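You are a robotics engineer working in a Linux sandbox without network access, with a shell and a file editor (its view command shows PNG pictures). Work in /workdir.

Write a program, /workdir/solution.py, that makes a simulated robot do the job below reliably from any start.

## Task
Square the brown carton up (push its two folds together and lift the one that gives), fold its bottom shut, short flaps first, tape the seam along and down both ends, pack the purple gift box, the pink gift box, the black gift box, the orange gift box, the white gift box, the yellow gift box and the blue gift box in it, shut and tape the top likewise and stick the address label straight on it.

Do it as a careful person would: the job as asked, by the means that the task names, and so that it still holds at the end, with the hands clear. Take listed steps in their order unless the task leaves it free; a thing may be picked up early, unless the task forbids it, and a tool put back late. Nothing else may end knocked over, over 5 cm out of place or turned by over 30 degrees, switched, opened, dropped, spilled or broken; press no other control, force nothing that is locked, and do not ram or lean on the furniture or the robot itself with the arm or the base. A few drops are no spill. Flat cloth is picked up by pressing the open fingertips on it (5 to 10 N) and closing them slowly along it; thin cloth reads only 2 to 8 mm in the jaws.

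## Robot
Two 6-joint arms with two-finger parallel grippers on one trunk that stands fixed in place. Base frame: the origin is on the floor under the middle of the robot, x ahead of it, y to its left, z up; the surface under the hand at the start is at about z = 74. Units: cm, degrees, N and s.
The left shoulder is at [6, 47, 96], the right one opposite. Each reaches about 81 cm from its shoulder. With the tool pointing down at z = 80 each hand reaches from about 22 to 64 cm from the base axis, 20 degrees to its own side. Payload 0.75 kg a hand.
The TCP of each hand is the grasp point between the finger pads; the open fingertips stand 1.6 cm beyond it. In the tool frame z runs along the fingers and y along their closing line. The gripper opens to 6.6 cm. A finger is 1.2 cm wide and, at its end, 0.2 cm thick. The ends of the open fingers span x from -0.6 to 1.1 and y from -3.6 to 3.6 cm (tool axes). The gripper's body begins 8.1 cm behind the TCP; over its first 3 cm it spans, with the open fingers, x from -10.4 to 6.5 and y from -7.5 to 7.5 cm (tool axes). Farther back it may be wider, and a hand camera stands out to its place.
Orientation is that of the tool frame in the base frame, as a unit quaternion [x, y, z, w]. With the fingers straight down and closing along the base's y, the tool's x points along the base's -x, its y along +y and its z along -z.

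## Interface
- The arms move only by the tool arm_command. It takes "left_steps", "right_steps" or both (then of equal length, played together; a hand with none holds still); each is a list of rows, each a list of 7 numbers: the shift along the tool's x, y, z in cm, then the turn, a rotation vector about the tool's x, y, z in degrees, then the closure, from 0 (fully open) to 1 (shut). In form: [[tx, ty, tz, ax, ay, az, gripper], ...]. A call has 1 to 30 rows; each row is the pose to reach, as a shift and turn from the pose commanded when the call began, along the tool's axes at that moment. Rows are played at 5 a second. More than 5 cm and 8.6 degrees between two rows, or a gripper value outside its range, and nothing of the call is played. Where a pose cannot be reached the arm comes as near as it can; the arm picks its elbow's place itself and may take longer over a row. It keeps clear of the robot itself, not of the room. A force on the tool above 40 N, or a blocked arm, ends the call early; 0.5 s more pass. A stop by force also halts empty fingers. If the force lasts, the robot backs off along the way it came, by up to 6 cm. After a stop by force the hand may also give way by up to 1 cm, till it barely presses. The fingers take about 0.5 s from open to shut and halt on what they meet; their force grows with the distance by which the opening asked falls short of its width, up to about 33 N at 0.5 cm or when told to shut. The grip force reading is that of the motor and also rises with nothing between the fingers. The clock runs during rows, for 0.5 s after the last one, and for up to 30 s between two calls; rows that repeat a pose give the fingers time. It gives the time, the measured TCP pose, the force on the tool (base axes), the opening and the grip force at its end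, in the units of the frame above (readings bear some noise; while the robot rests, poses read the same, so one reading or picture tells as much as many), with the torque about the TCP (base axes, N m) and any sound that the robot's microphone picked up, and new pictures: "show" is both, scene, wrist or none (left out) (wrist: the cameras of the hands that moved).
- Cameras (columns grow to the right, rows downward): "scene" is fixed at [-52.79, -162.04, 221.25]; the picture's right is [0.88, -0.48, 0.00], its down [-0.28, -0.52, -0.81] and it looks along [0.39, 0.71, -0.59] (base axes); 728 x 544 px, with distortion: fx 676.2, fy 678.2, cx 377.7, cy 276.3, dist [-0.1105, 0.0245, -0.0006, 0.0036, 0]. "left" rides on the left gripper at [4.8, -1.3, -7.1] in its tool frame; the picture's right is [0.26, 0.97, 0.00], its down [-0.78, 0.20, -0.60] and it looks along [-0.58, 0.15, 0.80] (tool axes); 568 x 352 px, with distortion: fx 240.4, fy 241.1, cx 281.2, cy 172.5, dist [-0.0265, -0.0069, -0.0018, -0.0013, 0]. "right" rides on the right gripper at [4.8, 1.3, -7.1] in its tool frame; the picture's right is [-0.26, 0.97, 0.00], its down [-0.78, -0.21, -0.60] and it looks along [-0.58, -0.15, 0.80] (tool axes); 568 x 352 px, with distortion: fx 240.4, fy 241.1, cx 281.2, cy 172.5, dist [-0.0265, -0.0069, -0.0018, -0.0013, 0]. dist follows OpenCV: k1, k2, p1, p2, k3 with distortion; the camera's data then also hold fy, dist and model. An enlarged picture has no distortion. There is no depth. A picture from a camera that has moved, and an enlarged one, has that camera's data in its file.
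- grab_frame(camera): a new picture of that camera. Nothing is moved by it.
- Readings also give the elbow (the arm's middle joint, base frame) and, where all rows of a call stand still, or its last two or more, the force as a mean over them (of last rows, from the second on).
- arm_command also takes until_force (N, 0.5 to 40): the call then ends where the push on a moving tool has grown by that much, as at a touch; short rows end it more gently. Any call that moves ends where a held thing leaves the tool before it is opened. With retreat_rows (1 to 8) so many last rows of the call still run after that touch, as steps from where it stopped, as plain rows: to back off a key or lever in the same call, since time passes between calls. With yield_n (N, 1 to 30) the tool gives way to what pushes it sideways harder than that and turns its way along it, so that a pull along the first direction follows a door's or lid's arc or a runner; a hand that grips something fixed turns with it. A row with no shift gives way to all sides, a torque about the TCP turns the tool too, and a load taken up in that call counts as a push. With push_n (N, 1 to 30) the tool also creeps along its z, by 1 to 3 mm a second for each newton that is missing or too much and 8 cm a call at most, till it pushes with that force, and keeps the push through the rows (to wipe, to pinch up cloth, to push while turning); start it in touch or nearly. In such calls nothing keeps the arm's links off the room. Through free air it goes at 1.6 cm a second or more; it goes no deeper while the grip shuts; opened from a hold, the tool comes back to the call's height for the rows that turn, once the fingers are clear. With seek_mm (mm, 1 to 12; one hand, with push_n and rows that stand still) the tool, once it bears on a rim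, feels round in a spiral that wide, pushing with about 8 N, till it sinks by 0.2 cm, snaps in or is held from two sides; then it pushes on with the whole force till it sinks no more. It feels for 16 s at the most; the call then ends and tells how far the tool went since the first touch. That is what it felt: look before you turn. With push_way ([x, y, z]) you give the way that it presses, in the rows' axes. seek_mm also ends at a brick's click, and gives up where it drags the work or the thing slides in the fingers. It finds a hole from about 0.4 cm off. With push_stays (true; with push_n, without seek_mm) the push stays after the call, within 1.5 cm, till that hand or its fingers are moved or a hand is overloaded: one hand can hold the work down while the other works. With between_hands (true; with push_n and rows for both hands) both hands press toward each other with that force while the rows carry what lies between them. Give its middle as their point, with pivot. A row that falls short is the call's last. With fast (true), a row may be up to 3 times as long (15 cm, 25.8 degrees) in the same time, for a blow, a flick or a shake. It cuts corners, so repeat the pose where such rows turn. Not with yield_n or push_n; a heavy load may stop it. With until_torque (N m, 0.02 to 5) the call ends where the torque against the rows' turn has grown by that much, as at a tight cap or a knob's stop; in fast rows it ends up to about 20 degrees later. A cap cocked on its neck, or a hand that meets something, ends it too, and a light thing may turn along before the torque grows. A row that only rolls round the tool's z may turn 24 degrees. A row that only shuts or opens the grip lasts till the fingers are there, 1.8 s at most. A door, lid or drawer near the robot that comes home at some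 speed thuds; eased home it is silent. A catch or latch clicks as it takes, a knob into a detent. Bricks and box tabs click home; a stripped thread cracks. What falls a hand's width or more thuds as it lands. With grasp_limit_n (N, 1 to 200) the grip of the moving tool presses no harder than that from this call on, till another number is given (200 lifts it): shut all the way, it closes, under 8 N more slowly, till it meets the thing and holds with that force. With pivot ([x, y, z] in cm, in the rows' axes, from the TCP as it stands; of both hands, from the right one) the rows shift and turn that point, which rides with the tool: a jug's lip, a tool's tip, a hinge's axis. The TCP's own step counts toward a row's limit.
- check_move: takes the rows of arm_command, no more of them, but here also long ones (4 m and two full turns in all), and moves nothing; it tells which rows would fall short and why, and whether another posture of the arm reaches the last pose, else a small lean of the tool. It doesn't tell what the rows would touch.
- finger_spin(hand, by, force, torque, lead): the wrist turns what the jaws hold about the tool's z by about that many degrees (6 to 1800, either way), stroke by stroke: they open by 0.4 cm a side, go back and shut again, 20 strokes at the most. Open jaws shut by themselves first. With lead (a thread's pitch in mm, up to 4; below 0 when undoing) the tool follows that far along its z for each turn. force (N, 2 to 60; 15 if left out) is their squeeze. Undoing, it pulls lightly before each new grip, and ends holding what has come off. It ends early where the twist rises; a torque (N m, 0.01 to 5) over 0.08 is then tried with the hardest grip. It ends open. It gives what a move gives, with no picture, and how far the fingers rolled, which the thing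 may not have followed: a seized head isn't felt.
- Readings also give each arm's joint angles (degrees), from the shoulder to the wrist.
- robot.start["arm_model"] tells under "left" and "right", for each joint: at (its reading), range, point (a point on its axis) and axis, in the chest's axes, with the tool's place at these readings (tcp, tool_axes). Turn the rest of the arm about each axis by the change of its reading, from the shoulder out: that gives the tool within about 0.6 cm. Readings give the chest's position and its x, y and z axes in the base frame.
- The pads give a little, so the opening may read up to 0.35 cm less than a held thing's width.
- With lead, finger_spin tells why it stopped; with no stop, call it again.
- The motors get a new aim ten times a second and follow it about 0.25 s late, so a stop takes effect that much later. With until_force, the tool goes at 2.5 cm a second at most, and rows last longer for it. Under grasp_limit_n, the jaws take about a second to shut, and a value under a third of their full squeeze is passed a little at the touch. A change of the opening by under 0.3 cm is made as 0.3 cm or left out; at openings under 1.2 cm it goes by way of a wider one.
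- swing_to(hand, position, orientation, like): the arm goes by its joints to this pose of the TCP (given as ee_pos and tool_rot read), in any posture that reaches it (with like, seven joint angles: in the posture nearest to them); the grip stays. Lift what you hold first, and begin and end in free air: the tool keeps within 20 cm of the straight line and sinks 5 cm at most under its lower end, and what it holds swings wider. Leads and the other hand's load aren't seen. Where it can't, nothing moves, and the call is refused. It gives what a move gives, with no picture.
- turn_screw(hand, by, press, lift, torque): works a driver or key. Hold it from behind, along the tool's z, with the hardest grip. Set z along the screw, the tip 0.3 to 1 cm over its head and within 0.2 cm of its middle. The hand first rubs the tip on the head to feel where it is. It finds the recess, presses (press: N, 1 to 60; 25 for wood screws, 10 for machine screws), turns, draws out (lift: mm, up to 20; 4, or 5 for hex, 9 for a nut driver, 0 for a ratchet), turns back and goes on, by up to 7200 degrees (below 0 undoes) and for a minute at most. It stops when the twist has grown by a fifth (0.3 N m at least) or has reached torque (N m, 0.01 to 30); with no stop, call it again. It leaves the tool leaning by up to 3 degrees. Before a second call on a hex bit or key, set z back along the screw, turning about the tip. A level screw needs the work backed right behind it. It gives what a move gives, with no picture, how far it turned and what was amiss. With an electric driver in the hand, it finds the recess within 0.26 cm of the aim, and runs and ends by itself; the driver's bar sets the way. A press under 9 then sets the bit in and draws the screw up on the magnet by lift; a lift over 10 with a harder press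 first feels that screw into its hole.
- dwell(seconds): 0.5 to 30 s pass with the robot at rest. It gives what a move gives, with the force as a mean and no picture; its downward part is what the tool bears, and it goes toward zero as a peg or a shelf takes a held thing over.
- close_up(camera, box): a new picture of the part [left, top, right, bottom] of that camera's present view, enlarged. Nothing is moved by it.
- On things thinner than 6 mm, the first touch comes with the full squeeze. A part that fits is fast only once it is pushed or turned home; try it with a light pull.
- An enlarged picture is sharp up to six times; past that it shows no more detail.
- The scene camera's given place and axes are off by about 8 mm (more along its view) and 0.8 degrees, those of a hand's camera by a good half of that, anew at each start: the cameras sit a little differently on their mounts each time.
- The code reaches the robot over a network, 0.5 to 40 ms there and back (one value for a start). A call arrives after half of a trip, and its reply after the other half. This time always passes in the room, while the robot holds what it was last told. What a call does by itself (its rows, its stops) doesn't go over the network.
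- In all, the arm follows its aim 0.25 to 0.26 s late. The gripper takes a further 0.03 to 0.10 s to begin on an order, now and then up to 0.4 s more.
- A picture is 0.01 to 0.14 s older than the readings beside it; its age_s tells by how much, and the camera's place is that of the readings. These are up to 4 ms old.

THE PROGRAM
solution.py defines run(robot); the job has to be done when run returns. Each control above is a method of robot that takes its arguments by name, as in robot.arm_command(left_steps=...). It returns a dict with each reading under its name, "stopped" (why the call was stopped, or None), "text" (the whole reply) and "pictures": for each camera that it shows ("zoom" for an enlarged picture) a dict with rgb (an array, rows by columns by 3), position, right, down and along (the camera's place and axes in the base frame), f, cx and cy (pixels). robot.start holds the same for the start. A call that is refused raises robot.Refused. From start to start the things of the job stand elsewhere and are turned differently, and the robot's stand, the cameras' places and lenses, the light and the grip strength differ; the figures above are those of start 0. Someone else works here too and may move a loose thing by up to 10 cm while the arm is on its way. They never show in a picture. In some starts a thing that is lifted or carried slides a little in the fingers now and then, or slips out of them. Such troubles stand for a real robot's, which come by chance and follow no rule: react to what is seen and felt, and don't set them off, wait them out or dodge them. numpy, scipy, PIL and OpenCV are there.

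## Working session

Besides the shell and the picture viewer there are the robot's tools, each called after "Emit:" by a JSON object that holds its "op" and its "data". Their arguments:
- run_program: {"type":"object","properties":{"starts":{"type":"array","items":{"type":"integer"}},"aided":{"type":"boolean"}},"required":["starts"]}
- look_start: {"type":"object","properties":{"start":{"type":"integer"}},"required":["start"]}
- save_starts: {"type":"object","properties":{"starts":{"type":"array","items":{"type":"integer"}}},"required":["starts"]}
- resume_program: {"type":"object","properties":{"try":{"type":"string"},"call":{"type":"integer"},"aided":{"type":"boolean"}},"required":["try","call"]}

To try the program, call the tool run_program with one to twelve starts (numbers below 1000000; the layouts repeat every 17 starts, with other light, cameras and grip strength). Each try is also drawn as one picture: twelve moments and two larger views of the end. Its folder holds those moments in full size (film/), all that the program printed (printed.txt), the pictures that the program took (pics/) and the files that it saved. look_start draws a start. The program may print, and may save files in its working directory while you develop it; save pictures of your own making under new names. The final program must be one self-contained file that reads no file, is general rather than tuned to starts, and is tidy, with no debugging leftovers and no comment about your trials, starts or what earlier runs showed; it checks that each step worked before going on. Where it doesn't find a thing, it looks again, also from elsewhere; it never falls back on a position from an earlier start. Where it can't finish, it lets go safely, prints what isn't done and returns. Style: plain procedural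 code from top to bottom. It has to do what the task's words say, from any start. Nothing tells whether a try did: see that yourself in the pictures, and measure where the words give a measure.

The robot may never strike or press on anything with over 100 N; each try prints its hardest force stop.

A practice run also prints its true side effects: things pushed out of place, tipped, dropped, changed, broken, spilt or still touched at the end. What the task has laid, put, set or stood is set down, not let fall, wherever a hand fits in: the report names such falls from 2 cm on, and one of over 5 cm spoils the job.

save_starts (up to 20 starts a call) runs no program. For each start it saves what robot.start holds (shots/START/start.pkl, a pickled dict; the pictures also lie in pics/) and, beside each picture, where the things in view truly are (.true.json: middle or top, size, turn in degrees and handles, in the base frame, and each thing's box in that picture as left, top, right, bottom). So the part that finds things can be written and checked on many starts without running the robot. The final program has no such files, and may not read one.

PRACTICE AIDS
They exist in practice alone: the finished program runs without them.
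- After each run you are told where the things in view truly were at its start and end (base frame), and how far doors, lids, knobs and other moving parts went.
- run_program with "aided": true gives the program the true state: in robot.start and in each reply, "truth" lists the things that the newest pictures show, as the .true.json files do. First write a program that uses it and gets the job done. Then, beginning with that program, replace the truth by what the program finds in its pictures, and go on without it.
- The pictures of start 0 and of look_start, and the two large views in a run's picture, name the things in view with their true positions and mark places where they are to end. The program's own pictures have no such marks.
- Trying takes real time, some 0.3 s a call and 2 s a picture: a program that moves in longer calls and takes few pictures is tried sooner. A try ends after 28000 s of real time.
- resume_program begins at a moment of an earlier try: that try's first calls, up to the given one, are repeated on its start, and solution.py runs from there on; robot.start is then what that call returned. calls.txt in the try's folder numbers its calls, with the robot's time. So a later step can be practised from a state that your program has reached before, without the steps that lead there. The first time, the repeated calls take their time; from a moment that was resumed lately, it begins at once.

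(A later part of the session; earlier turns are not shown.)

Emit:
{"op": "run_program", "data": {"starts": [421,426,430,431,432,433,434,435,436,437,438,439], "aided": false}}

```text
start 421: the program ran to its end; ended at 948 s after 628 calls; force stops 0; side effects: none; picture: runs/164_start421/film.png
truly, at the start (base frame, cm): brown carton middle [35.3, 12.4, 74.2], turned -95.0 degrees; purple gift box middle [32.6, 39.8, 75.9], turned -39.0 degrees; brown carton inside top [30.8, 12.8, 82.8], turned -95.0 degrees; pink gift box middle [49.6, 48.6, 75.9], turned 112.0 degrees; black gift box middle [41.4, 31.1, 75.9], turned -146.0 degrees; orange gift box middle [26.4, 31.0, 75.9], turned -63.0 degrees; white gift box middle [37.0, -37.5, 75.9], turned 162.0 degrees; yellow gift box middle [53.9, -1.4, 75.9], turned -42.0 degrees; blue gift box middle [61.2, -40.1, 75.9], turned -97.0 degrees; address label middle [54.3, 33.0, 81.5], turned -81.0 degrees; brown carton back bottom flap middle [24.6, -3.7, 75.2], turned to 0.0 degrees (shut 90.0, open 0.0); brown carton back wall middle [33.9, -4.5, 75.2], turned to 178.0 degrees (shut 90.0, open 0.0); brown carton right bottom flap middle [24.7, -7.3, 74.5], turned to -0.0 degrees (shut 90.0, open 0.0); brown carton right wall middle [33.6, -8.0, 74.5], turned to 2.0 degrees (shut 90.0, open 0.0); brown carton left bottom flap middle [26.6, 16.7, 74.9], turned to 0.0 degrees (shut 90.0, open 0.0); brown carton back top flap middle [43.3, -5.3, 75.2], turned to 0.0 degrees (shut 90.0, open 0.0)
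truly, at the end (base frame, cm): brown carton middle [44.5, 3.5, 79.2], turned -48.0 degrees; address label middle [41.0, -0.1, 84.5], turned -138.0 degrees; brown carton left top flap middle [33.1, 3.5, 83.9], turned to 89.9 degrees (shut 90.0, open 0.0); brown carton left wall middle [30.1, 6.6, 79.2], turned to 87.8 degrees (shut 90.0, open 0.0); brown carton front top flap middle [41.3, 0.6, 84.3], turned to 90.2 degrees (shut 90.0, open 0.0); red tape gun middle [41.0, -24.4, 76.9], turned -5.0 degrees; label feeder middle [56.8, 33.4, 77.7], turned -81.0 degrees; brown carton back wall middle [31.9, -8.5, 79.2], turned to 92.2 degrees (shut 90.0, open 0.0); brown carton back top flap middle [35.2, -5.7, 84.3], turned to 90.2 degrees (shut 90.0, open 0.0); brown carton right top flap middle [43.4, -8.6, 83.0], turned to 102.5 degrees (shut 90.0, open 0.0); red spring middle [31.7, -57.0, 75.0], turned -90.0 degrees; brown carton right wall middle [46.3, -11.7, 79.2], turned to 87.8 degrees (shut 90.0, open 0.0); tall bronze bearing middle [41.2, -57.0, 75.3], turned -90.0 degrees; red spring middle [31.7, -62.2, 75.0], turned -20.0 degrees; brown carton back bottom flap middle [35.2, -5.7, 74.2], turned to 90.0 degrees (shut 90.0, open 0.0); low brass bearing middle [41.2, -63.0, 74.8], turned -87.0 degrees
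truly, parts that move: brown carton back bottom flap turns from 90 (shut) to 0 (open) degrees: 0 at the start, -4.4 to 90.6 on the way, 90 at the end; brown carton back wall turns from 90 (shut) to 0 (open) degrees: 178 at the start, 45 to 178 on the way, 92.2 at the end; brown carton right bottom flap turns from 90 (shut) to 0 (open) degrees: -0 at the start, -0 to 163.2 on the way, 89.7 at the end; brown carton right wall turns from 90 (shut) to 0 (open) degrees: 2 at the start, 2 to 135 on the way, 87.8 at the end; brown carton left bottom flap turns from 90 (shut) to 0 (open) degrees: 0 at the start, 0 to 162.3 on the way, 89.7 at the end; brown carton back top flap turns from 90 (shut) to 0 (open) degrees: 0 at the start, -80.4 to 90.6 on the way, 90.2 at the end; brown carton front bottom flap turns from 90 (shut) to 0 (open) degrees: 0 at the start, -1.5 to 90.6 on the way, 90 at the end; brown carton left wall turns from 90 (shut) to 0 (open) degrees: 2 at the start, 2 to 135 on the way, 87.8 at the end

start 426: the program ran to its end; ended at 1091 s after 728 calls; force stops 0; side effects: none; picture: runs/164_start426/film.png
truly, at the start (base frame, cm): brown carton middle [40.5, 0.0, 74.2], turned -88.0 degrees; purple gift box middle [39.5, 37.2, 75.9], turned 177.0 degrees; brown carton inside top [36.1, -0.2, 82.8], turned -88.0 degrees; pink gift box middle [30.2, 45.6, 75.9], turned 7.0 degrees; black gift box middle [40.0, 18.0, 75.9], turned -179.0 degrees; orange gift box middle [39.1, 26.9, 75.9], turned -58.0 degrees; white gift box middle [36.0, -53.7, 75.9], turned 112.0 degrees; yellow gift box middle [46.6, -52.8, 75.9], turned 26.0 degrees; blue gift box middle [65.2, -34.3, 75.9], turned 8.0 degrees; address label middle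 [58.0, 26.2, 81.5], turned -123.0 degrees; brown carton left wall middle [40.4, 3.5, 74.9], turned to 2.0 degrees (shut 90.0, open 0.0); brown carton left bottom flap middle [31.4, 3.2, 74.9], turned to 0.0 degrees (shut 90.0, open 0.0); brown carton left top flap middle [49.4, 3.8, 74.9], turned to 0.0 degrees (shut 90.0, open 0.0); label feeder middle [60.2, 24.7, 77.7], turned -123.0 degrees; brown carton front bottom flap middle [31.2, -0.3, 74.2], turned to 0.0 degrees (shut 90.0, open 0.0); brown carton front top flap middle [49.9, 0.3, 74.2], turned to 0.0 degrees (shut 90.0, open 0.0)
truly, at the end (base frame, cm): brown carton middle [42.5, 4.7, 79.2], turned -46.0 degrees; address label middle [39.2, 1.4, 84.5], turned -136.0 degrees; brown carton left top flap middle [31.2, 4.2, 83.9], turned to 89.9 degrees (shut 90.0, open 0.0); brown carton front top flap middle [39.4, 1.7, 84.3], turned to 90.2 degrees (shut 90.0, open 0.0); label feeder middle [60.2, 24.7, 77.7], turned -123.0 degrees; brown carton back top flap middle [33.6, -4.8, 84.3], turned to 90.2 degrees (shut 90.0, open 0.0); brown carton right top flap middle [41.9, -7.4, 83.0], turned to 102.7 degrees (shut 90.0, open 0.0); brown carton back wall middle [30.5, -7.8, 79.2], turned to 92.3 degrees (shut 90.0, open 0.0); red tape gun middle [44.3, -39.3, 76.9], turned 7.0 degrees; brown carton back bottom flap middle [33.6, -4.8, 74.2], turned to 90.0 degrees (shut 90.0, open 0.0); brown carton right wall middle [44.9, -10.4, 79.2], turned to 87.7 degrees (shut 90.0, open 0.0)
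truly, parts that move: brown carton left wall turns from 90 (shut) to 0 (open) degrees: 2 at the start, 2 to 135 on the way, 87.7 at the end; brown carton left bottom flap turns from 90 (shut) to 0 (open) degrees: 0 at the start, 0 to 162.6 on the way, 89.7 at the end; brown carton left top flap turns from 90 (shut) to 0 (open) degrees: 0 at the start, 0 to 100.1 on the way, 89.9 at the end; brown carton front bottom flap turns from 90 (shut) to 0 (open) degrees: 0 at the start, -1.3 to 90.5 on the way, 90 at the end; brown carton front top flap turns from 90 (shut) to 0 (open) degrees: 0 at the start, -77.7 to 90.3 on the way, 90.2 at the end; brown carton back bottom flap turns from 90 (shut) to 0 (open) degrees: 0 at the start, -4.9 to 90.5 on the way, 90 at the end; brown carton right bottom flap turns from 90 (shut) to 0 (open) degrees: -0 at the start, -0 to 163.2 on the way, 89.7 at the end; brown carton right wall turns from 90 (shut) to 0 (open) degrees: 2 at the start, 2 to 135 on the way, 87.7 at the end

start 430: the program ran to its end; ended at 968 s after 639 calls; force stops 0; side effects: none; picture: runs/164_start430/film.png
truly, at the start (base frame, cm): purple gift box middle [26.6, 20.2, 75.9], turned -87.0 degrees; brown carton inside top [35.2, 2.5, 82.8], turned -90.0 degrees; pink gift box middle [24.4, 28.7, 75.9], turned 148.0 degrees; black gift box middle [58.2, 0.0, 75.9], turned -158.0 degrees; orange gift box middle [38.0, 39.8, 75.9], turned -177.0 degrees; white gift box middle [43.0, -51.0, 75.9], turned -14.0 degrees; yellow gift box middle [32.4, -56.6, 75.9], turned 162.0 degrees; blue gift box middle [55.4, -55.3, 75.9], turned 118.0 degrees; address label middle [51.2, 26.0, 81.5], turned -90.0 degrees; brown carton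 back bottom flap middle [30.3, -14.5, 75.2], turned to 0.0 degrees (shut 90.0, open 0.0); brown carton back wall middle [39.7, -14.5, 75.2], turned to 178.0 degrees (shut 90.0, open 0.0); brown carton left bottom flap middle [30.7, 6.0, 74.9], turned to 0.0 degrees (shut 90.0, open 0.0); brown carton back top flap middle [49.1, -14.5, 75.2], turned to 0.0 degrees (shut 90.0, open 0.0); brown carton front bottom flap middle [30.3, 2.5, 74.2], turned to 0.0 degrees (shut 90.0, open 0.0); brown carton left wall middle [39.7, 6.0, 74.9], turned to 2.0 degrees (shut 90.0, open 0.0); brown carton front top flap middle [49.1, 2.5, 74.2], turned to 0.0 degrees (shut 90.0, open 0.0)
truly, at the end (base frame, cm): brown carton middle [42.2, 3.4, 79.2], turned -47.0 degrees; address label middle [38.7, -0.3, 84.5], turned -138.0 degrees; brown carton left top flap middle [30.9, 3.1, 83.9], turned to 89.9 degrees (shut 90.0, open 0.0); label feeder middle [53.8, 26.0, 77.7], turned -90.0 degrees; brown carton left wall middle [27.8, 6.2, 79.2], turned to 87.7 degrees (shut 90.0, open 0.0); brown carton front top flap middle [39.1, 0.5, 84.3], turned to 90.1 degrees (shut 90.0, open 0.0); red tape gun middle [42.4, -37.3, 76.9], turned 3.0 degrees; brown carton back wall middle [30.0, -8.9, 79.2], turned to 92.3 degrees (shut 90.0, open 0.0); brown carton back top flap middle [33.1, -5.9, 84.3], turned to 90.1 degrees (shut 90.0, open 0.0); brown carton right top flap middle [41.4, -8.7, 82.9], turned to 103.1 degrees (shut 90.0, open 0.0); brown carton back bottom flap middle [33.1, -5.9, 74.2], turned to 90.0 degrees (shut 90.0, open 0.0); red spring middle [31.7, -67.0, 75.0], turned -90.0 degrees
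truly, parts that move: brown carton back bottom flap turns from 90 (shut) to 0 (open) degrees: 0 at the start, -5.2 to 90.5 on the way, 90 at the end; brown carton back wall turns from 90 (shut) to 0 (open) degrees: 178 at the start, 45 to 178 on the way, 92.3 at the end; brown carton left bottom flap turns from 90 (shut) to 0 (open) degrees: 0 at the start, 0 to 162.7 on the way, 89.7 at the end; brown carton back top flap turns from 90 (shut) to 0 (open) degrees: 0 at the start, -81.8 to 90.6 on the way, 90.1 at the end; brown carton front bottom flap turns from 90 (shut) to 0 (open) degrees: 0 at the start, -1.5 to 90.5 on the way, 90 at the end; brown carton left wall turns from 90 (shut) to 0 (open) degrees: 2 at the start, 2 to 135 on the way, 87.7 at the end; brown carton front top flap turns from 90 (shut) to 0 (open) degrees: 0 at the start, -78 to 90.3 on the way, 90.1 at the end; brown carton left top flap turns from 90 (shut) to 0 (open) degrees: 0 at the start, 0 to 100.1 on the way, 89.9 at the end

start 431: the program ran to its end; ended at 1011 s after 659 calls; force stops 0; side effects: none; picture: runs/164_start431/film.png
truly, at the start (base frame, cm): purple gift box middle [32.7, 23.0, 75.9], turned -93.0 degrees; brown carton inside top [40.2, 2.5, 82.8], turned -90.0 degrees; pink gift box middle [33.0, 36.4, 75.9], turned -125.0 degrees; black gift box middle [45.3, 20.3, 75.9], turned -109.0 degrees; orange gift box middle [41.0, 36.2, 75.9], turned 102.0 degrees; white gift box middle [66.3, -52.6, 75.9], turned 94.0 degrees; yellow gift box middle [50.9, -59.0, 75.9], turned -167.0 degrees; blue gift box middle [47.9, -50.2, 75.9], turned 120.0 degrees; address label middle [56.2, 26.0, 81.5], turned -90.0 degrees; brown carton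 back bottom flap middle [35.3, -14.5, 75.2], turned to 0.0 degrees (shut 90.0, open 0.0); brown carton left bottom flap middle [35.7, 6.0, 74.9], turned to 0.0 degrees (shut 90.0, open 0.0); brown carton back wall middle [44.7, -14.5, 75.2], turned to 178.0 degrees (shut 90.0, open 0.0); brown carton front bottom flap middle [35.3, 2.5, 74.2], turned to 0.0 degrees (shut 90.0, open 0.0); brown carton left wall middle [44.7, 6.0, 74.9], turned to 2.0 degrees (shut 90.0, open 0.0); brown carton back top flap middle [54.1, -14.5, 75.2], turned to 0.0 degrees (shut 90.0, open 0.0); brown carton left top flap middle [53.7, 6.0, 74.9], turned to 0.0 degrees (shut 90.0, open 0.0)
truly, at the end (base frame, cm): brown carton middle [44.5, 4.0, 79.2], turned -48.0 degrees; address label middle [41.3, 0.7, 84.5], turned -137.0 degrees; brown carton left top flap middle [33.1, 3.8, 83.9], turned to 89.9 degrees (shut 90.0, open 0.0); brown carton left wall middle [30.1, 6.9, 79.2], turned to 87.7 degrees (shut 90.0, open 0.0); brown carton front top flap middle [41.3, 1.1, 84.3], turned to 90.2 degrees (shut 90.0, open 0.0); label feeder middle [58.8, 26.0, 77.7], turned -90.0 degrees; red tape gun middle [47.7, -37.2, 76.9], turned 3.0 degrees; brown carton back top flap middle [35.3, -5.3, 84.3], turned to 90.2 degrees (shut 90.0, open 0.0); red spring middle [36.7, -67.0, 75.0], turned -90.0 degrees; tall bronze bearing middle [46.2, -67.0, 75.3], turned -90.0 degrees; brown carton right top flap middle [43.6, -8.1, 83.0], turned to 101.8 degrees (shut 90.0, open 0.0); red spring middle [36.7, -72.2, 75.0], turned -20.0 degrees; brown carton back wall middle [32.1, -8.2, 79.2], turned to 92.3 degrees (shut 90.0, open 0.0); brown carton back bottom flap middle [35.3, -5.3, 74.2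], turned to 90.0 degrees (shut 90.0, open 0.0); brown carton right wall middle [46.5, -11.1, 79.2], turned to 87.7 degrees (shut 90.0, open 0.0); low brass bearing middle [46.2, -73.0, 74.8], turned -87.0 degrees
truly, parts that move: brown carton back bottom flap turns from 90 (shut) to 0 (open) degrees: 0 at the start, -4.6 to 90.5 on the way, 90 at the end; brown carton left bottom flap turns from 90 (shut) to 0 (open) degrees: 0 at the start, 0 to 162.6 on the way, 89.7 at the end; brown carton back wall turns from 90 (shut) to 0 (open) degrees: 178 at the start, 45 to 178 on the way, 92.3 at the end; brown carton front bottom flap turns from 90 (shut) to 0 (open) degrees: 0 at the start, -1.5 to 90.5 on the way, 90 at the end; brown carton left wall turns from 90 (shut) to 0 (open) degrees: 2 at the start, 2 to 135 on the way, 87.7 at the end; brown carton back top flap turns from 90 (shut) to 0 (open) degrees: 0 at the start, -79.4 to 90.6 on the way, 90.2 at the end; brown carton left top flap turns from 90 (shut) to 0 (open) degrees: 0 at the start, 0 to 100.1 on the way, 89.9 at the end; brown carton right bottom flap turns from 90 (shut) to 0 (open) degrees: -0 at the start, -0 to 163.3 on the way, 89.7 at the end

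start 432: the program ran to its end; ended at 1177 s after 806 calls; force stops 0; side effects: none; picture: runs/164_start432/film.png
truly, at the start (base frame, cm): purple gift box middle [26.1, 29.6, 75.9], turned -142.0 degrees; brown carton inside top [30.6, 5.5, 82.8], turned -91.0 degrees; pink gift box middle [28.9, 42.7, 75.9], turned 164.0 degrees; black gift box middle [42.0, 24.6, 75.9], turned 43.0 degrees; orange gift box middle [38.4, 36.3, 75.9], turned 101.0 degrees; white gift box middle [46.3, -51.6, 75.9], turned 138.0 degrees; yellow gift box middle [57.4, -51.6, 75.9], turned 12.0 degrees; blue gift box middle [37.9, -51.8, 75.9], turned 97.0 degrees; address label middle [57.4, 27.1, 81.5], turned -67.0 degrees; brown carton back wall middle [34.8, -11.5, 75.2], turned to 178.0 degrees (shut 90.0, open 0.0); brown carton back bottom flap middle [25.4, -11.4, 75.2], turned to 0.0 degrees (shut 90.0, open 0.0); brown carton back top flap middle [44.1, -11.7, 75.2], turned to 0.0 degrees (shut 90.0, open 0.0); brown carton right bottom flap middle [25.7, -14.9, 74.5], turned to -0.0 degrees (shut 90.0, open 0.0); brown carton right top flap middle [43.7, -15.2, 74.5], turned to -0.0 degrees (shut 90.0, open 0.0); brown carton front bottom flap middle [25.7, 5.6, 74.2], turned to 0.0 degrees (shut 90.0, open 0.0); brown carton left wall middle [35.2, 9.0, 74.9], turned to 2.0 degrees (shut 90.0, open 0.0)
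truly, at the end (base frame, cm): brown carton middle [44.9, 2.6, 79.2], turned -52.0 degrees; address label middle [41.2, -0.8, 84.5], turned -143.0 degrees; brown carton left top flap middle [33.6, 3.3, 83.9], turned to 89.8 degrees (shut 90.0, open 0.0); brown carton left wall middle [30.8, 6.5, 79.2], turned to 87.8 degrees (shut 90.0, open 0.0); brown carton front top flap middle [41.5, -0.1, 84.3], turned to 90.0 degrees (shut 90.0, open 0.0); label feeder middle [59.8, 28.1, 77.7], turned -67.0 degrees; brown carton back wall middle [31.7, -8.6, 79.3], turned to 92.2 degrees (shut 90.0, open 0.0); brown carton back top flap middle [35.1, -6.0, 84.3], turned to 90.1 degrees (shut 90.0, open 0.0); red tape gun middle [46.9, -32.4, 76.9], turned 29.0 degrees; red spring middle [31.7, -62.0, 75.0], turned -90.0 degrees; brown carton back bottom flap middle [35.1, -6.0, 74.2], turned to 89.9 degrees (shut 90.0, open 0.0); tall bronze bearing middle [41.2, -62.0, 75.3], turned -90.0 degrees; red spring middle [31.7, -67.2, 75.0], turned -20.0 degrees
truly, parts that move: brown carton back wall turns from 90 (shut) to 0 (open) degrees: 178 at the start, 45 to 178 on the way, 92.2 at the end; brown carton back bottom flap turns from 90 (shut) to 0 (open) degrees: 0 at the start, -3.5 to 90.5 on the way, 89.9 at the end; brown carton back top flap turns from 90 (shut) to 0 (open) degrees: 0 at the start, -82.3 to 90.6 on the way, 90.1 at the end; brown carton right bottom flap turns from 90 (shut) to 0 (open) degrees: -0 at the start, -0.2 to 163.3 on the way, 89.7 at the end; brown carton right top flap turns from 90 (shut) to 0 (open) degrees: -0 at the start, -0 to 169.1 on the way, 102.9 at the end; brown carton front bottom flap turns from 90 (shut) to 0 (open) degrees: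 0 at the start, -1.5 to 90.5 on the way, 89.9 at the end; brown carton left wall turns from 90 (shut) to 0 (open) degrees: 2 at the start, 2 to 135 on the way, 87.8 at the end; brown carton left top flap turns from 90 (shut) to 0 (open) degrees: 0 at the start, 0 to 100.2 on the way, 89.8 at the end

start 433: the program ran to its end; ended at 819 s after 504 calls; force stops 0; side effects: none; picture: runs/164_start433/film.png
truly, at the start (base frame, cm): purple gift box middle [31.1, 24.6, 75.9], turned 59.0 degrees; brown carton inside top [34.8, 1.6, 82.8], turned -80.0 degrees; pink gift box middle [30.6, 40.3, 75.9], turned 74.0 degrees; black gift box middle [39.9, 22.8, 75.9], turned 163.0 degrees; orange gift box middle [41.1, 42.5, 75.9], turned 170.0 degrees; white gift box middle [44.6, -48.5, 75.9], turned -71.0 degrees; yellow gift box middle [40.5, -56.2, 75.9], turned 9.0 degrees; blue gift box middle [73.1, -49.1, 75.9], turned -163.0 degrees; address label middle [65.3, 25.1, 81.5], turned -71.0 degrees; brown carton back bottom flap middle [32.8, -15.9, 75.2], turned to 0.0 degrees (shut 90.0, open 0.0); brown carton back wall middle [42.1, -14.4, 75.2], turned to 178.0 degrees (shut 90.0, open 0.0); brown carton front bottom flap middle [30.0, 0.8, 74.2], turned to 0.0 degrees (shut 90.0, open 0.0); brown carton left bottom flap middle [29.8, 4.3, 74.9], turned to 0.0 degrees (shut 90.0, open 0.0); brown carton back top flap middle [51.3, -12.8, 75.2], turned to 0.0 degrees (shut 90.0, open 0.0); brown carton left wall middle [38.7, 5.8, 74.9], turned to 2.0 degrees (shut 90.0, open 0.0); brown carton left top flap middle [47.5, 7.3, 74.9], turned to 0.0 degrees (shut 90.0, open 0.0)
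truly, at the end (base frame, cm): brown carton middle [42.3, 3.2, 79.2], turned -45.0 degrees; purple gift box middle [35.8, 3.1, 76.6], turned -44.0 degrees; black gift box middle [40.9, -2.2, 76.5], turned -137.0 degrees; orange gift box middle [35.4, -6.7, 76.4], turned 135.0 degrees; blue gift box middle [36.1, -3.1, 80.3], turned 133.0 degrees; address label middle [65.3, 25.1, 81.5], turned -71.0 degrees; red tape gun middle [46.9, -33.7, 76.9], turned 9.0 degrees; brown carton front top flap middle [39.8, 0.8, 86.9], turned to 52.8 degrees (shut 90.0, open 0.0); brown carton right wall middle [44.9, -11.8, 79.2], turned to 87.7 degrees (shut 90.0, open 0.0); brown carton left top flap middle [30.9, 2.5, 84.0], turned to 88.9 degrees (shut 90.0, open 0.0); tall bronze bearing middle [46.2, -67.0, 75.3], turned -90.0 degrees; brown carton right top flap middle [41.9, -8.9, 82.9], turned to 104.0 degrees (shut 90.0, open 0.0); red spring middle [36.7, -67.0, 75.0], turned -90.0 degrees; brown carton back top flap middle [32.9, -7.1, 86.9], turned to 53.5 degrees (shut 90.0, open 0.0); brown carton left wall middle [27.7, 5.4, 79.2], turned to 87.7 degrees (shut 90.0, open 0.0); dark bearing cap middle [57.7, -67.5, 74.9], turned -87.0 degrees
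truly, parts that move: brown carton back bottom flap turns from 90 (shut) to 0 (open) degrees: 0 at the start, -4.5 to 90.5 on the way, 90 at the end; brown carton back wall turns from 90 (shut) to 0 (open) degrees: 178 at the start, 45 to 178 on the way, 92.3 at the end; brown carton front bottom flap turns from 90 (shut) to 0 (open) degrees: 0 at the start, -1.5 to 90.5 on the way, 90 at the end; brown carton left bottom flap turns from 90 (shut) to 0 (open) degrees: 0 at the start, 0 to 162.7 on the way, 89.7 at the end; brown carton back top flap turns from 90 (shut) to 0 (open) degrees: 0 at the start, -84 to 90.6 on the way, 53.5 at the end; brown carton left wall turns from 90 (shut) to 0 (open) degrees: 2 at the start, 2 to 135 on the way, 87.7 at the end; brown carton left top flap turns from 90 (shut) to 0 (open) degrees: 0 at the start, 0 to 100.1 on the way, 88.9 at the end; brown carton front top flap turns from 90 (shut) to 0 (open) degrees: 0 at the start, -78.8 to 90.3 on the way, 52.8 at the end

start 434: the program ran to its end; ended at 949 s after 635 calls; force stops 0; side effects: none; picture: runs/164_start434/film.png
truly, at the start (base frame, cm): brown carton middle [31.7, 3.4, 74.2], turned -70.0 degrees; purple gift box middle [29.1, 25.8, 75.9], turned -6.0 degrees; brown carton inside top [27.5, 1.9, 82.8], turned -70.0 degrees; pink gift box middle [25.9, 41.0, 75.9], turned -132.0 degrees; black gift box middle [37.9, 23.2, 75.9], turned -122.0 degrees; orange gift box middle [35.5, 36.3, 75.9], turned 116.0 degrees; white gift box middle [36.6, -48.9, 75.9], turned -130.0 degrees; yellow gift box middle [48.9, -55.7, 75.9], turned 14.0 degrees; blue gift box middle [27.2, -50.7, 75.9], turned 168.0 degrees; address label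 middle [49.3, 25.2, 81.5], turned -53.0 degrees; brown carton back bottom flap middle [28.7, -15.8, 75.2], turned to 0.0 degrees (shut 90.0, open 0.0); brown carton back wall middle [37.5, -12.6, 75.2], turned to 178.0 degrees (shut 90.0, open 0.0); brown carton left wall middle [30.5, 6.7, 74.9], turned to 2.0 degrees (shut 90.0, open 0.0); brown carton left bottom flap middle [22.0, 3.6, 74.9], turned to 0.0 degrees (shut 90.0, open 0.0); brown carton front bottom flap middle [22.9, 0.2, 74.2], turned to 0.0 degrees (shut 90.0, open 0.0); brown carton left top flap middle [38.9, 9.8, 74.9], turned to 0.0 degrees (shut 90.0, open 0.0)
truly, at the end (base frame, cm): brown carton middle [44.5, 3.5, 79.2], turned -49.0 degrees; address label middle [40.8, 0.4, 84.5], turned -140.0 degrees; label feeder middle [51.3, 26.7, 77.7], turned -53.0 degrees; brown carton left top flap middle [33.1, 3.6, 83.9], turned to 89.9 degrees (shut 90.0, open 0.0); brown carton left wall middle [30.2, 6.7, 79.2], turned to 87.7 degrees (shut 90.0, open 0.0); red tape gun middle [42.4, -34.9, 76.9], turned 9.0 degrees; brown carton front top flap middle [41.3, 0.6, 84.3], turned to 90.0 degrees (shut 90.0, open 0.0); brown carton back wall middle [31.9, -8.4, 79.2], turned to 92.3 degrees (shut 90.0, open 0.0); brown carton back top flap middle [35.1, -5.6, 84.3], turned to 90.1 degrees (shut 90.0, open 0.0); brown carton right top flap middle [43.3, -8.6, 83.1], turned to 101.1 degrees (shut 90.0, open 0.0); brown carton left bottom flap middle [33.1, 3.6, 74.5], turned to 89.7 degrees (shut 90.0, open 0.0); brown carton right wall middle [46.2, -11.7, 79.2], turned to 87.7 degrees (shut 90.0, open 0.0); red spring middle [31.7, -67.0, 75.0], turned -90.0 degrees; tall bronze bearing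 middle [41.2, -67.0, 75.3], turned -90.0 degrees
truly, parts that move: brown carton back bottom flap turns from 90 (shut) to 0 (open) degrees: 0 at the start, -6 to 90.6 on the way, 90 at the end; brown carton back wall turns from 90 (shut) to 0 (open) degrees: 178 at the start, 45 to 178 on the way, 92.3 at the end; brown carton left wall turns from 90 (shut) to 0 (open) degrees: 2 at the start, 2 to 135 on the way, 87.7 at the end; brown carton left bottom flap turns from 90 (shut) to 0 (open) degrees: 0 at the start, 0 to 162.9 on the way, 89.7 at the end; brown carton front bottom flap turns from 90 (shut) to 0 (open) degrees: 0 at the start, -1.5 to 90.6 on the way, 90 at the end; brown carton left top flap turns from 90 (shut) to 0 (open) degrees: 0 at the start, 0 to 100.1 on the way, 89.9 at the end; brown carton back top flap turns from 90 (shut) to 0 (open) degrees: 0 at the start, -79 to 90.6 on the way, 90.1 at the end; brown carton front top flap turns from 90 (shut) to 0 (open) degrees: 0 at the start, -81.1 to 90.3 on the way, 90 at the end

start 435: the program ran to its end; ended at 1014 s after 667 calls; force stops 0; side effects: none; picture: runs/164_start435/film.png
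truly, at the start (base frame, cm): purple gift box middle [40.8, 28.7, 75.9], turned 134.0 degrees; brown carton inside top [33.2, 0.2, 82.8], turned -74.0 degrees; pink gift box middle [32.0, 34.3, 75.9], turned -99.0 degrees; black gift box middle [33.2, 18.8, 75.9], turned -52.0 degrees; orange gift box middle [61.1, 5.8, 75.9], turned 130.0 degrees; white gift box middle [69.2, -52.4, 75.9], turned -145.0 degrees; yellow gift box middle [52.1, -52.7, 75.9], turned -158.0 degrees; blue gift box middle [73.2, -38.5, 75.9], turned 94.0 degrees; address label middle [59.4, 27.7, 81.5], turned -77.0 degrees; brown carton left wall middle [36.5, 4.8, 74.9], turned to 2.0 degrees (shut 90.0, open 0.0); brown carton left bottom flap middle [27.9, 2.3, 74.9], turned to 0.0 degrees (shut 90.0, open 0.0); brown carton left top flap middle [45.1, 7.3, 74.9], turned to 0.0 degrees (shut 90.0, open 0.0); brown carton back bottom flap middle [33.2, -17.5, 75.2], turned to 0.0 degrees (shut 90.0, open 0.0); brown carton back wall middle [42.2, -14.9, 75.2], turned to 178.0 degrees (shut 90.0, open 0.0); brown carton front bottom flap middle [28.5, -1.2, 74.2], turned to 0.0 degrees (shut 90.0, open 0.0); brown carton front top flap middle [46.5, 4.1, 74.2], turned to 0.0 degrees (shut 90.0, open 0.0)
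truly, at the end (base frame, cm): brown carton middle [45.5, 4.0, 79.2], turned -47.0 degrees; address label middle [42.2, 0.4, 84.5], turned -136.0 degrees; brown carton left top flap middle [34.1, 3.6, 83.9], turned to 90.0 degrees (shut 90.0, open 0.0); brown carton left wall middle [31.0, 6.7, 79.2], turned to 87.8 degrees (shut 90.0, open 0.0); brown carton front top flap middle [42.3, 1.0, 84.3], turned to 90.2 degrees (shut 90.0, open 0.0); red tape gun middle [45.1, -34.1, 76.9], turned -5.0 degrees; label feeder middle [61.9, 28.3, 77.7], turned -77.0 degrees; brown carton back top flap middle [36.4, -5.4, 84.3], turned to 90.2 degrees (shut 90.0, open 0.0); red spring middle [36.7, -67.0, 75.0], turned -90.0 degrees; tall bronze bearing middle [46.2, -67.0, 75.3], turned -90.0 degrees; brown carton right top flap middle [44.7, -8.1, 83.0], turned to 102.5 degrees (shut 90.0, open 0.0); red spring middle [36.7, -72.2, 75.0], turned -20.0 degrees; brown carton back wall middle [33.2, -8.4, 79.2], turned to 92.2 degrees (shut 90.0, open 0.0); brown carton back bottom flap middle [36.4, -5.4, 74.2], turned to 90.0 degrees (shut 90.0, open 0.0); brown carton right wall middle [47.7, -11.1, 79.2], turned to 87.8 degrees (shut 90.0, open 0.0); low brass bearing middle [46.2, -73.0, 74.8], turned -87.0 degrees
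truly, parts that move: brown carton left wall turns from 90 (shut) to 0 (open) degrees: 2 at the start, 2 to 135 on the way, 87.8 at the end; brown carton left bottom flap turns from 90 (shut) to 0 (open) degrees: 0 at the start, 0 to 162.5 on the way, 89.7 at the end; brown carton left top flap turns from 90 (shut) to 0 (open) degrees: 0 at the start, 0 to 100.1 on the way, 90 at the end; brown carton back bottom flap turns from 90 (shut) to 0 (open) degrees: 0 at the start, -4.3 to 90.5 on the way, 90 at the end; brown carton back wall turns from 90 (shut) to 0 (open) degrees: 178 at the start, 45 to 178 on the way, 92.2 at the end; brown carton front bottom flap turns from 90 (shut) to 0 (open) degrees: 0 at the start, -1.5 to 90.5 on the way, 90 at the end; brown carton front top flap turns from 90 (shut) to 0 (open) degrees: 0 at the start, -79.2 to 90.3 on the way, 90.2 at the end; brown carton back top flap turns from 90 (shut) to 0 (open) degrees: 0 at the start, -80.6 to 90.6 on the way, 90.2 at the end

start 436: the program ran to its end; ended at 985 s after 657 calls; force stops 1, the hardest at 51 N; side effects: none; picture: runs/164_start436/film.png
truly, at the start (base frame, cm): brown carton middle [35.0, 11.6, 74.2], turned -68.0 degrees; purple gift box middle [38.9, 48.1, 75.9], turned -180.0 degrees; brown carton inside top [30.8, 10.0, 82.8], turned -68.0 degrees; pink gift box middle [26.5, 36.0, 75.9], turned -167.0 degrees; black gift box middle [54.3, 16.5, 75.9], turned 94.0 degrees; orange gift box middle [37.5, 36.9, 75.9], turned -27.0 degrees; white gift box middle [36.2, -45.2, 75.9], turned -84.0 degrees; yellow gift box middle [72.6, -36.1, 75.9], turned 73.0 degrees; blue gift box middle [65.0, -26.1, 75.9], turned -179.0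 degrees; address label middle [50.6, 34.7, 81.5], turned -83.0 degrees; brown carton back bottom flap middle [32.5, -7.6, 75.2], turned to 0.0 degrees (shut 90.0, open 0.0); brown carton right bottom flap middle [34.1, -10.8, 74.5], turned to -0.0 degrees (shut 90.0, open 0.0); brown carton back wall middle [41.2, -4.2, 75.2], turned to 178.0 degrees (shut 90.0, open 0.0); brown carton front bottom flap middle [26.3, 8.2, 74.2], turned to 0.0 degrees (shut 90.0, open 0.0); brown carton right wall middle [42.5, -7.5, 74.5], turned to 2.0 degrees (shut 90.0, open 0.0); brown carton left wall middle [33.7, 14.9, 74.9], turned to 2.0 degrees (shut 90.0, open 0.0)
truly, at the end (base frame, cm): brown carton middle [43.0, 4.5, 79.2], turned -47.0 degrees; address label middle [39.4, 0.6, 84.5], turned -138.0 degrees; brown carton left top flap middle [31.6, 4.2, 83.9], turned to 89.9 degrees (shut 90.0, open 0.0); brown carton left wall middle [28.6, 7.3, 79.2], turned to 87.7 degrees (shut 90.0, open 0.0); red tape gun middle [40.8, -31.7, 76.9], turned 8.0 degrees; brown carton front top flap middle [39.8, 1.5, 84.3], turned to 90.2 degrees (shut 90.0, open 0.0); label feeder middle [53.2, 35.0, 77.7], turned -83.0 degrees; brown carton back wall middle [30.7, -7.8, 79.2], turned to 92.3 degrees (shut 90.0, open 0.0); brown carton back top flap middle [33.9, -4.9, 84.3], turned to 90.2 degrees (shut 90.0, open 0.0); brown carton right top flap middle [42.1, -7.6, 83.0], turned to 101.8 degrees (shut 90.0, open 0.0); red spring middle [31.7, -57.0, 75.0], turned -90.0 degrees; brown carton right wall middle [45.1, -10.6, 79.2], turned to 87.7 degrees (shut 90.0, open 0.0); tall bronze bearing middle [41.2, -57.0, 75.3], turned -90.0 degrees; red spring middle [31.7, -62.2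, 75.0], turned -20.0 degrees; low brass bearing middle [41.2, -63.0, 74.8], turned -87.0 degrees; dark bearing cap middle [52.7, -57.5, 74.9], turned -87.0 degrees
truly, parts that move: brown carton back bottom flap turns from 90 (shut) to 0 (open) degrees: 0 at the start, -5 to 90.5 on the way, 90 at the end; brown carton right bottom flap turns from 90 (shut) to 0 (open) degrees: -0 at the start, -0 to 163.8 on the way, 89.7 at the end; brown carton back wall turns from 90 (shut) to 0 (open) degrees: 178 at the start, 45 to 178 on the way, 92.3 at the end; brown carton front bottom flap turns from 90 (shut) to 0 (open) degrees: 0 at the start, -1.5 to 90.5 on the way, 90 at the end; brown carton right wall turns from 90 (shut) to 0 (open) degrees: 2 at the start, 2 to 135 on the way, 87.7 at the end; brown carton left wall turns from 90 (shut) to 0 (open) degrees: 2 at the start, 2 to 135 on the way, 87.7 at the end; brown carton left bottom flap turns from 90 (shut) to 0 (open) degrees: 0 at the start, 0 to 162.7 on the way, 89.7 at the end; brown carton left top flap turns from 90 (shut) to 0 (open) degrees: 0 at the start, 0 to 100.2 on the way, 89.9 at the end

start 437: the program ran to its end; ended at 931 s after 599 calls; force stops 0; side effects: none; picture: runs/164_start437/film.png
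truly, at the start (base frame, cm): brown carton middle [34.7, 7.5, 74.2], turned -90.0 degrees; purple gift box middle [25.7, 24.2, 75.9], turned -144.0 degrees; brown carton inside top [30.2, 7.5, 82.8], turned -90.0 degrees; pink gift box middle [43.5, 41.7, 75.9], turned -77.0 degrees; black gift box middle [54.0, 21.2, 75.9], turned 89.0 degrees; orange gift box middle [27.3, 44.6, 75.9], turned -160.0 degrees; white gift box middle [28.1, -44.1, 75.9], turned -8.0 degrees; yellow gift box middle [57.5, -46.8, 75.9], turned -39.0 degrees; blue gift box middle [34.7, -53.6, 75.9], turned -169.0 degrees; address label middle [46.2, 31.0, 81.5], turned -90.0 degrees; brown carton left wall middle [34.7, 11.0, 74.9], turned to 2.0 degrees (shut 90.0, open 0.0); label feeder middle [48.8, 31.0, 77.7], turned -90.0 degrees; brown carton left top flap middle [43.7, 11.0, 74.9], turned to 0.0 degrees (shut 90.0, open 0.0); brown carton left bottom flap middle [25.7, 11.0, 74.9], turned to 0.0 degrees (shut 90.0, open 0.0); brown carton back bottom flap middle [25.3, -9.5, 75.2], turned to 0.0 degrees (shut 90.0, open 0.0); brown carton back wall middle [34.7, -9.5, 75.2], turned to 178.0 degrees (shut 90.0, open 0.0)
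truly, at the end (base frame, cm): brown carton middle [43.5, 3.0, 79.2], turned -48.0 degrees; address label middle [39.9, -0.5, 84.5], turned -137.0 degrees; label feeder middle [48.7, 30.9, 77.7], turned -91.0 degrees; red tape gun middle [36.6, -32.6, 76.9], turned 1.0 degrees; brown carton left top flap middle [32.1, 2.9, 83.9], turned to 89.9 degrees (shut 90.0, open 0.0); brown carton left wall middle [29.1, 6.0, 79.2], turned to 87.7 degrees (shut 90.0, open 0.0); brown carton front top flap middle [40.3, 0.1, 84.3], turned to 90.1 degrees (shut 90.0, open 0.0); brown carton back wall middle [31.0, -9.1, 79.2], turned to 92.3 degrees (shut 90.0, open 0.0); brown carton back top flap middle [34.2, -6.2, 84.3], turned to 90.1 degrees (shut 90.0, open 0.0); brown carton right top flap middle [42.5, -9.1, 82.9], turned to 103.0 degrees (shut 90.0, open 0.0); brown carton right wall middle [45.4, -12.1, 79.2], turned to 87.7 degrees (shut 90.0, open 0.0); red spring middle [26.7, -62.0, 75.0], turned -90.0 degrees; brown carton back bottom flap middle [34.2, -6.2, 74.2], turned to 90.0 degrees (shut 90.0, open 0.0); tall bronze bearing middle [36.2, -62.0, 75.3], turned -90.0 degrees; red spring middle [26.7, -67.2, 75.0], turned -20.0 degrees; low brass bearing middle [36.2, -68.0, 74.8], turned -87.0 degrees
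truly, parts that move: brown carton left wall turns from 90 (shut) to 0 (open) degrees: 2 at the start, 2 to 135 on the way, 87.7 at the end; brown carton left top flap turns from 90 (shut) to 0 (open) degrees: 0 at the start, 0 to 100.1 on the way, 89.9 at the end; brown carton left bottom flap turns from 90 (shut) to 0 (open) degrees: 0 at the start, 0 to 162.7 on the way, 89.7 at the end; brown carton back bottom flap turns from 90 (shut) to 0 (open) degrees: 0 at the start, -4.4 to 90.6 on the way, 90 at the end; brown carton back wall turns from 90 (shut) to 0 (open) degrees: 178 at the start, 45 to 178 on the way, 92.3 at the end; brown carton back top flap turns from 90 (shut) to 0 (open) degrees: 0 at the start, -81.6 to 90.6 on the way, 90.1 at the end; brown carton front bottom flap turns from 90 (shut) to 0 (open) degrees: 0 at the start, -1.5 to 90.6 on the way, 90 at the end; brown carton front top flap turns from 90 (shut) to 0 (open) degrees: 0 at the start, -79.4 to 90.3 on the way, 90.1 at the end

start 438: the program ran to its end; ended at 962 s after 648 calls; force stops 0; side effects: none; picture: runs/164_start438/film.png
truly, at the start (base frame, cm): purple gift box middle [32.6, 39.9, 75.9], turned -39.0 degrees; brown carton inside top [30.8, 12.8, 82.8], turned -95.0 degrees; pink gift box middle [49.6, 48.6, 75.9], turned 112.0 degrees; black gift box middle [41.4, 31.1, 75.9], turned -146.0 degrees; orange gift box middle [26.4, 31.1, 75.9], turned -63.0 degrees; white gift box middle [37.0, -37.5, 75.9], turned 162.0 degrees; yellow gift box middle [53.9, -1.4, 75.9], turned -42.0 degrees; blue gift box middle [61.2, -40.1, 75.9], turned -97.0 degrees; address label middle [54.3, 33.0, 81.5], turned -81.0 degrees; brown carton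 back wall middle [33.9, -4.5, 75.2], turned to 178.0 degrees (shut 90.0, open 0.0); brown carton back top flap middle [43.3, -5.2, 75.2], turned to 0.0 degrees (shut 90.0, open 0.0); brown carton back bottom flap middle [24.6, -3.7, 75.2], turned to 0.0 degrees (shut 90.0, open 0.0); brown carton right bottom flap middle [24.7, -7.3, 74.5], turned to -0.0 degrees (shut 90.0, open 0.0); brown carton front top flap middle [44.6, 11.7, 74.2], turned to 0.0 degrees (shut 90.0, open 0.0); brown carton left wall middle [35.6, 15.9, 74.9], turned to 2.0 degrees (shut 90.0, open 0.0); brown carton front bottom flap middle [25.9, 13.2, 74.2], turned to 0.0 degrees (shut 90.0, open 0.0)
truly, at the end (base frame, cm): brown carton middle [43.4, 4.4, 79.2], turned -45.0 degrees; address label middle [40.3, 0.7, 84.5], turned -136.0 degrees; brown carton left top flap middle [32.1, 3.8, 83.9], turned to 89.7 degrees (shut 90.0, open 0.0); brown carton front top flap middle [40.3, 1.4, 84.3], turned to 89.9 degrees (shut 90.0, open 0.0); brown carton left wall middle [28.9, 6.7, 79.2], turned to 87.8 degrees (shut 90.0, open 0.0); red tape gun middle [41.1, -24.8, 76.9], turned -6.0 degrees; label feeder middle [56.8, 33.4, 77.7], turned -81.0 degrees; brown carton back wall middle [31.5, -8.3, 79.2], turned to 92.2 degrees (shut 90.0, open 0.0); brown carton back top flap middle [34.6, -5.2, 84.3], turned to 90.0 degrees (shut 90.0, open 0.0); red spring middle [31.7, -57.0, 75.0], turned -90.0 degrees; brown carton right top flap middle [43.0, -7.7, 83.0], turned to 102.5 degrees (shut 90.0, open 0.0); tall bronze bearing middle [41.2, -57.0, 75.3], turned -90.0 degrees; red spring middle [31.7, -62.2, 75.0], turned -20.0 degrees; brown carton back bottom flap middle [34.6, -5.2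, 74.2], turned to 90.0 degrees (shut 90.0, open 0.0); low brass bearing middle [41.2, -63.0, 74.8], turned -87.0 degrees; red spring middle [31.7, -67.4, 75.0], turned 50.0 degrees
truly, parts that move: brown carton back wall turns from 90 (shut) to 0 (open) degrees: 178 at the start, 45 to 178 on the way, 92.2 at the end; brown carton back top flap turns from 90 (shut) to 0 (open) degrees: 0 at the start, -79.6 to 90.6 on the way, 90 at the end; brown carton back bottom flap turns from 90 (shut) to 0 (open) degrees: 0 at the start, -4.5 to 90.6 on the way, 90 at the end; brown carton right bottom flap turns from 90 (shut) to 0 (open) degrees: -0 at the start, -0 to 163.4 on the way, 89.7 at the end; brown carton front top flap turns from 90 (shut) to 0 (open) degrees: 0 at the start, -77.6 to 90.3 on the way, 89.9 at the end; brown carton left wall turns from 90 (shut) to 0 (open) degrees: 2 at the start, 2 to 135 on the way, 87.8 at the end; brown carton front bottom flap turns from 90 (shut) to 0 (open) degrees: 0 at the start, -1.5 to 90.6 on the way, 90 at the end; brown carton left top flap turns from 90 (shut) to 0 (open) degrees: 0 at the start, 0 to 100.1 on the way, 89.7 at the end

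start 439: the program ran to its end; ended at 970 s after 646 calls; force stops 0; side effects: none; picture: runs/164_start439/film.png
truly, at the start (base frame, cm): purple gift box middle [57.8, 40.5, 75.9], turned -136.0 degrees; brown carton inside top [41.4, 2.6, 82.8], turned -89.0 degrees; pink gift box middle [43.4, 30.6, 75.9], turned -79.0 degrees; black gift box middle [35.3, 38.9, 75.9], turned 1.0 degrees; orange gift box middle [43.5, 44.0, 75.9], turned 94.0 degrees; white gift box middle [33.1, -46.1, 75.9], turned 173.0 degrees; yellow gift box middle [46.2, -47.7, 75.9], turned 86.0 degrees; blue gift box middle [57.9, -45.5, 75.9], turned 121.0 degrees; address label middle [62.5, 25.3, 81.5], turned -79.0 degrees; brown carton left bottom flap middle [36.9, 6.1, 74.9], turned to 0.0 degrees (shut 90.0, open 0.0); brown carton back bottom flap middle [36.8, -14.4, 75.2], turned to 0.0 degrees (shut 90.0, open 0.0); brown carton front bottom flap middle [36.5, 2.5, 74.2], turned to 0.0 degrees (shut 90.0, open 0.0); brown carton left wall middle [45.9, 6.2, 74.9], turned to 2.0 degrees (shut 90.0, open 0.0); brown carton right bottom flap middle [37.2, -17.9, 74.5], turned to -0.0 degrees (shut 90.0, open 0.0); brown carton back wall middle [46.2, -14.3, 75.2], turned to 178.0 degrees (shut 90.0, open 0.0); brown carton left top flap middle [54.8, 6.3, 74.9], turned to 0.0 degrees (shut 90.0, open 0.0)
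truly, at the end (base frame, cm): brown carton middle [43.6, 1.9, 79.2], turned -50.0 degrees; address label middle [39.9, -1.6, 84.5], turned -141.0 degrees; brown carton left top flap middle [32.2, 2.3, 83.9], turned to 89.9 degrees (shut 90.0, open 0.0); brown carton left wall middle [29.3, 5.5, 79.2], turned to 87.7 degrees (shut 90.0, open 0.0); brown carton front top flap middle [40.2, -0.9, 84.3], turned to 90.1 degrees (shut 90.0, open 0.0); brown carton back top flap middle [34.0, -6.9, 84.3], turned to 90.1 degrees (shut 90.0, open 0.0); brown carton back wall middle [30.6, -9.7, 79.2], turned to 92.3 degrees (shut 90.0, open 0.0); brown carton right top flap middle [42.1, -10.1, 83.0], turned to 101.7 degrees (shut 90.0, open 0.0); red tape gun middle [47.3, -33.1, 76.9], turned -3.0 degrees; brown carton right wall middle [44.9, -13.3, 79.2], turned to 87.7 degrees (shut 90.0, open 0.0); label feeder middle [65.1, 25.8, 77.7], turned -79.0 degrees; red spring middle [36.7, -62.0, 75.0], turned -90.0 degrees; tall bronze bearing middle [46.2, -62.0, 75.3], turned -90.0 degrees; red spring middle [36.7, -67.2, 75.0], turned -20.0 degrees
truly, parts that move: brown carton left bottom flap turns from 90 (shut) to 0 (open) degrees: 0 at the start, 0 to 162.5 on the way, 89.7 at the end; brown carton back bottom flap turns from 90 (shut) to 0 (open) degrees: 0 at the start, -4.5 to 90.5 on the way, 90 at the end; brown carton front bottom flap turns from 90 (shut) to 0 (open) degrees: 0 at the start, 0 to 90.5 on the way, 90 at the end; brown carton left wall turns from 90 (shut) to 0 (open) degrees: 2 at the start, 2 to 135 on the way, 87.7 at the end; brown carton right bottom flap turns from 90 (shut) to 0 (open) degrees: -0 at the start, -0 to 163.3 on the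 way, 89.7 at the end; brown carton back wall turns from 90 (shut) to 0 (open) degrees: 178 at the start, 45 to 178 on the way, 92.3 at the end; brown carton left top flap turns from 90 (shut) to 0 (open) degrees: 0 at the start, 0 to 100.2 on the way, 89.9 at the end; brown carton back top flap turns from 90 (shut) to 0 (open) degrees: 0 at the start, -80.9 to 90.6 on the way, 90.1 at the end
```

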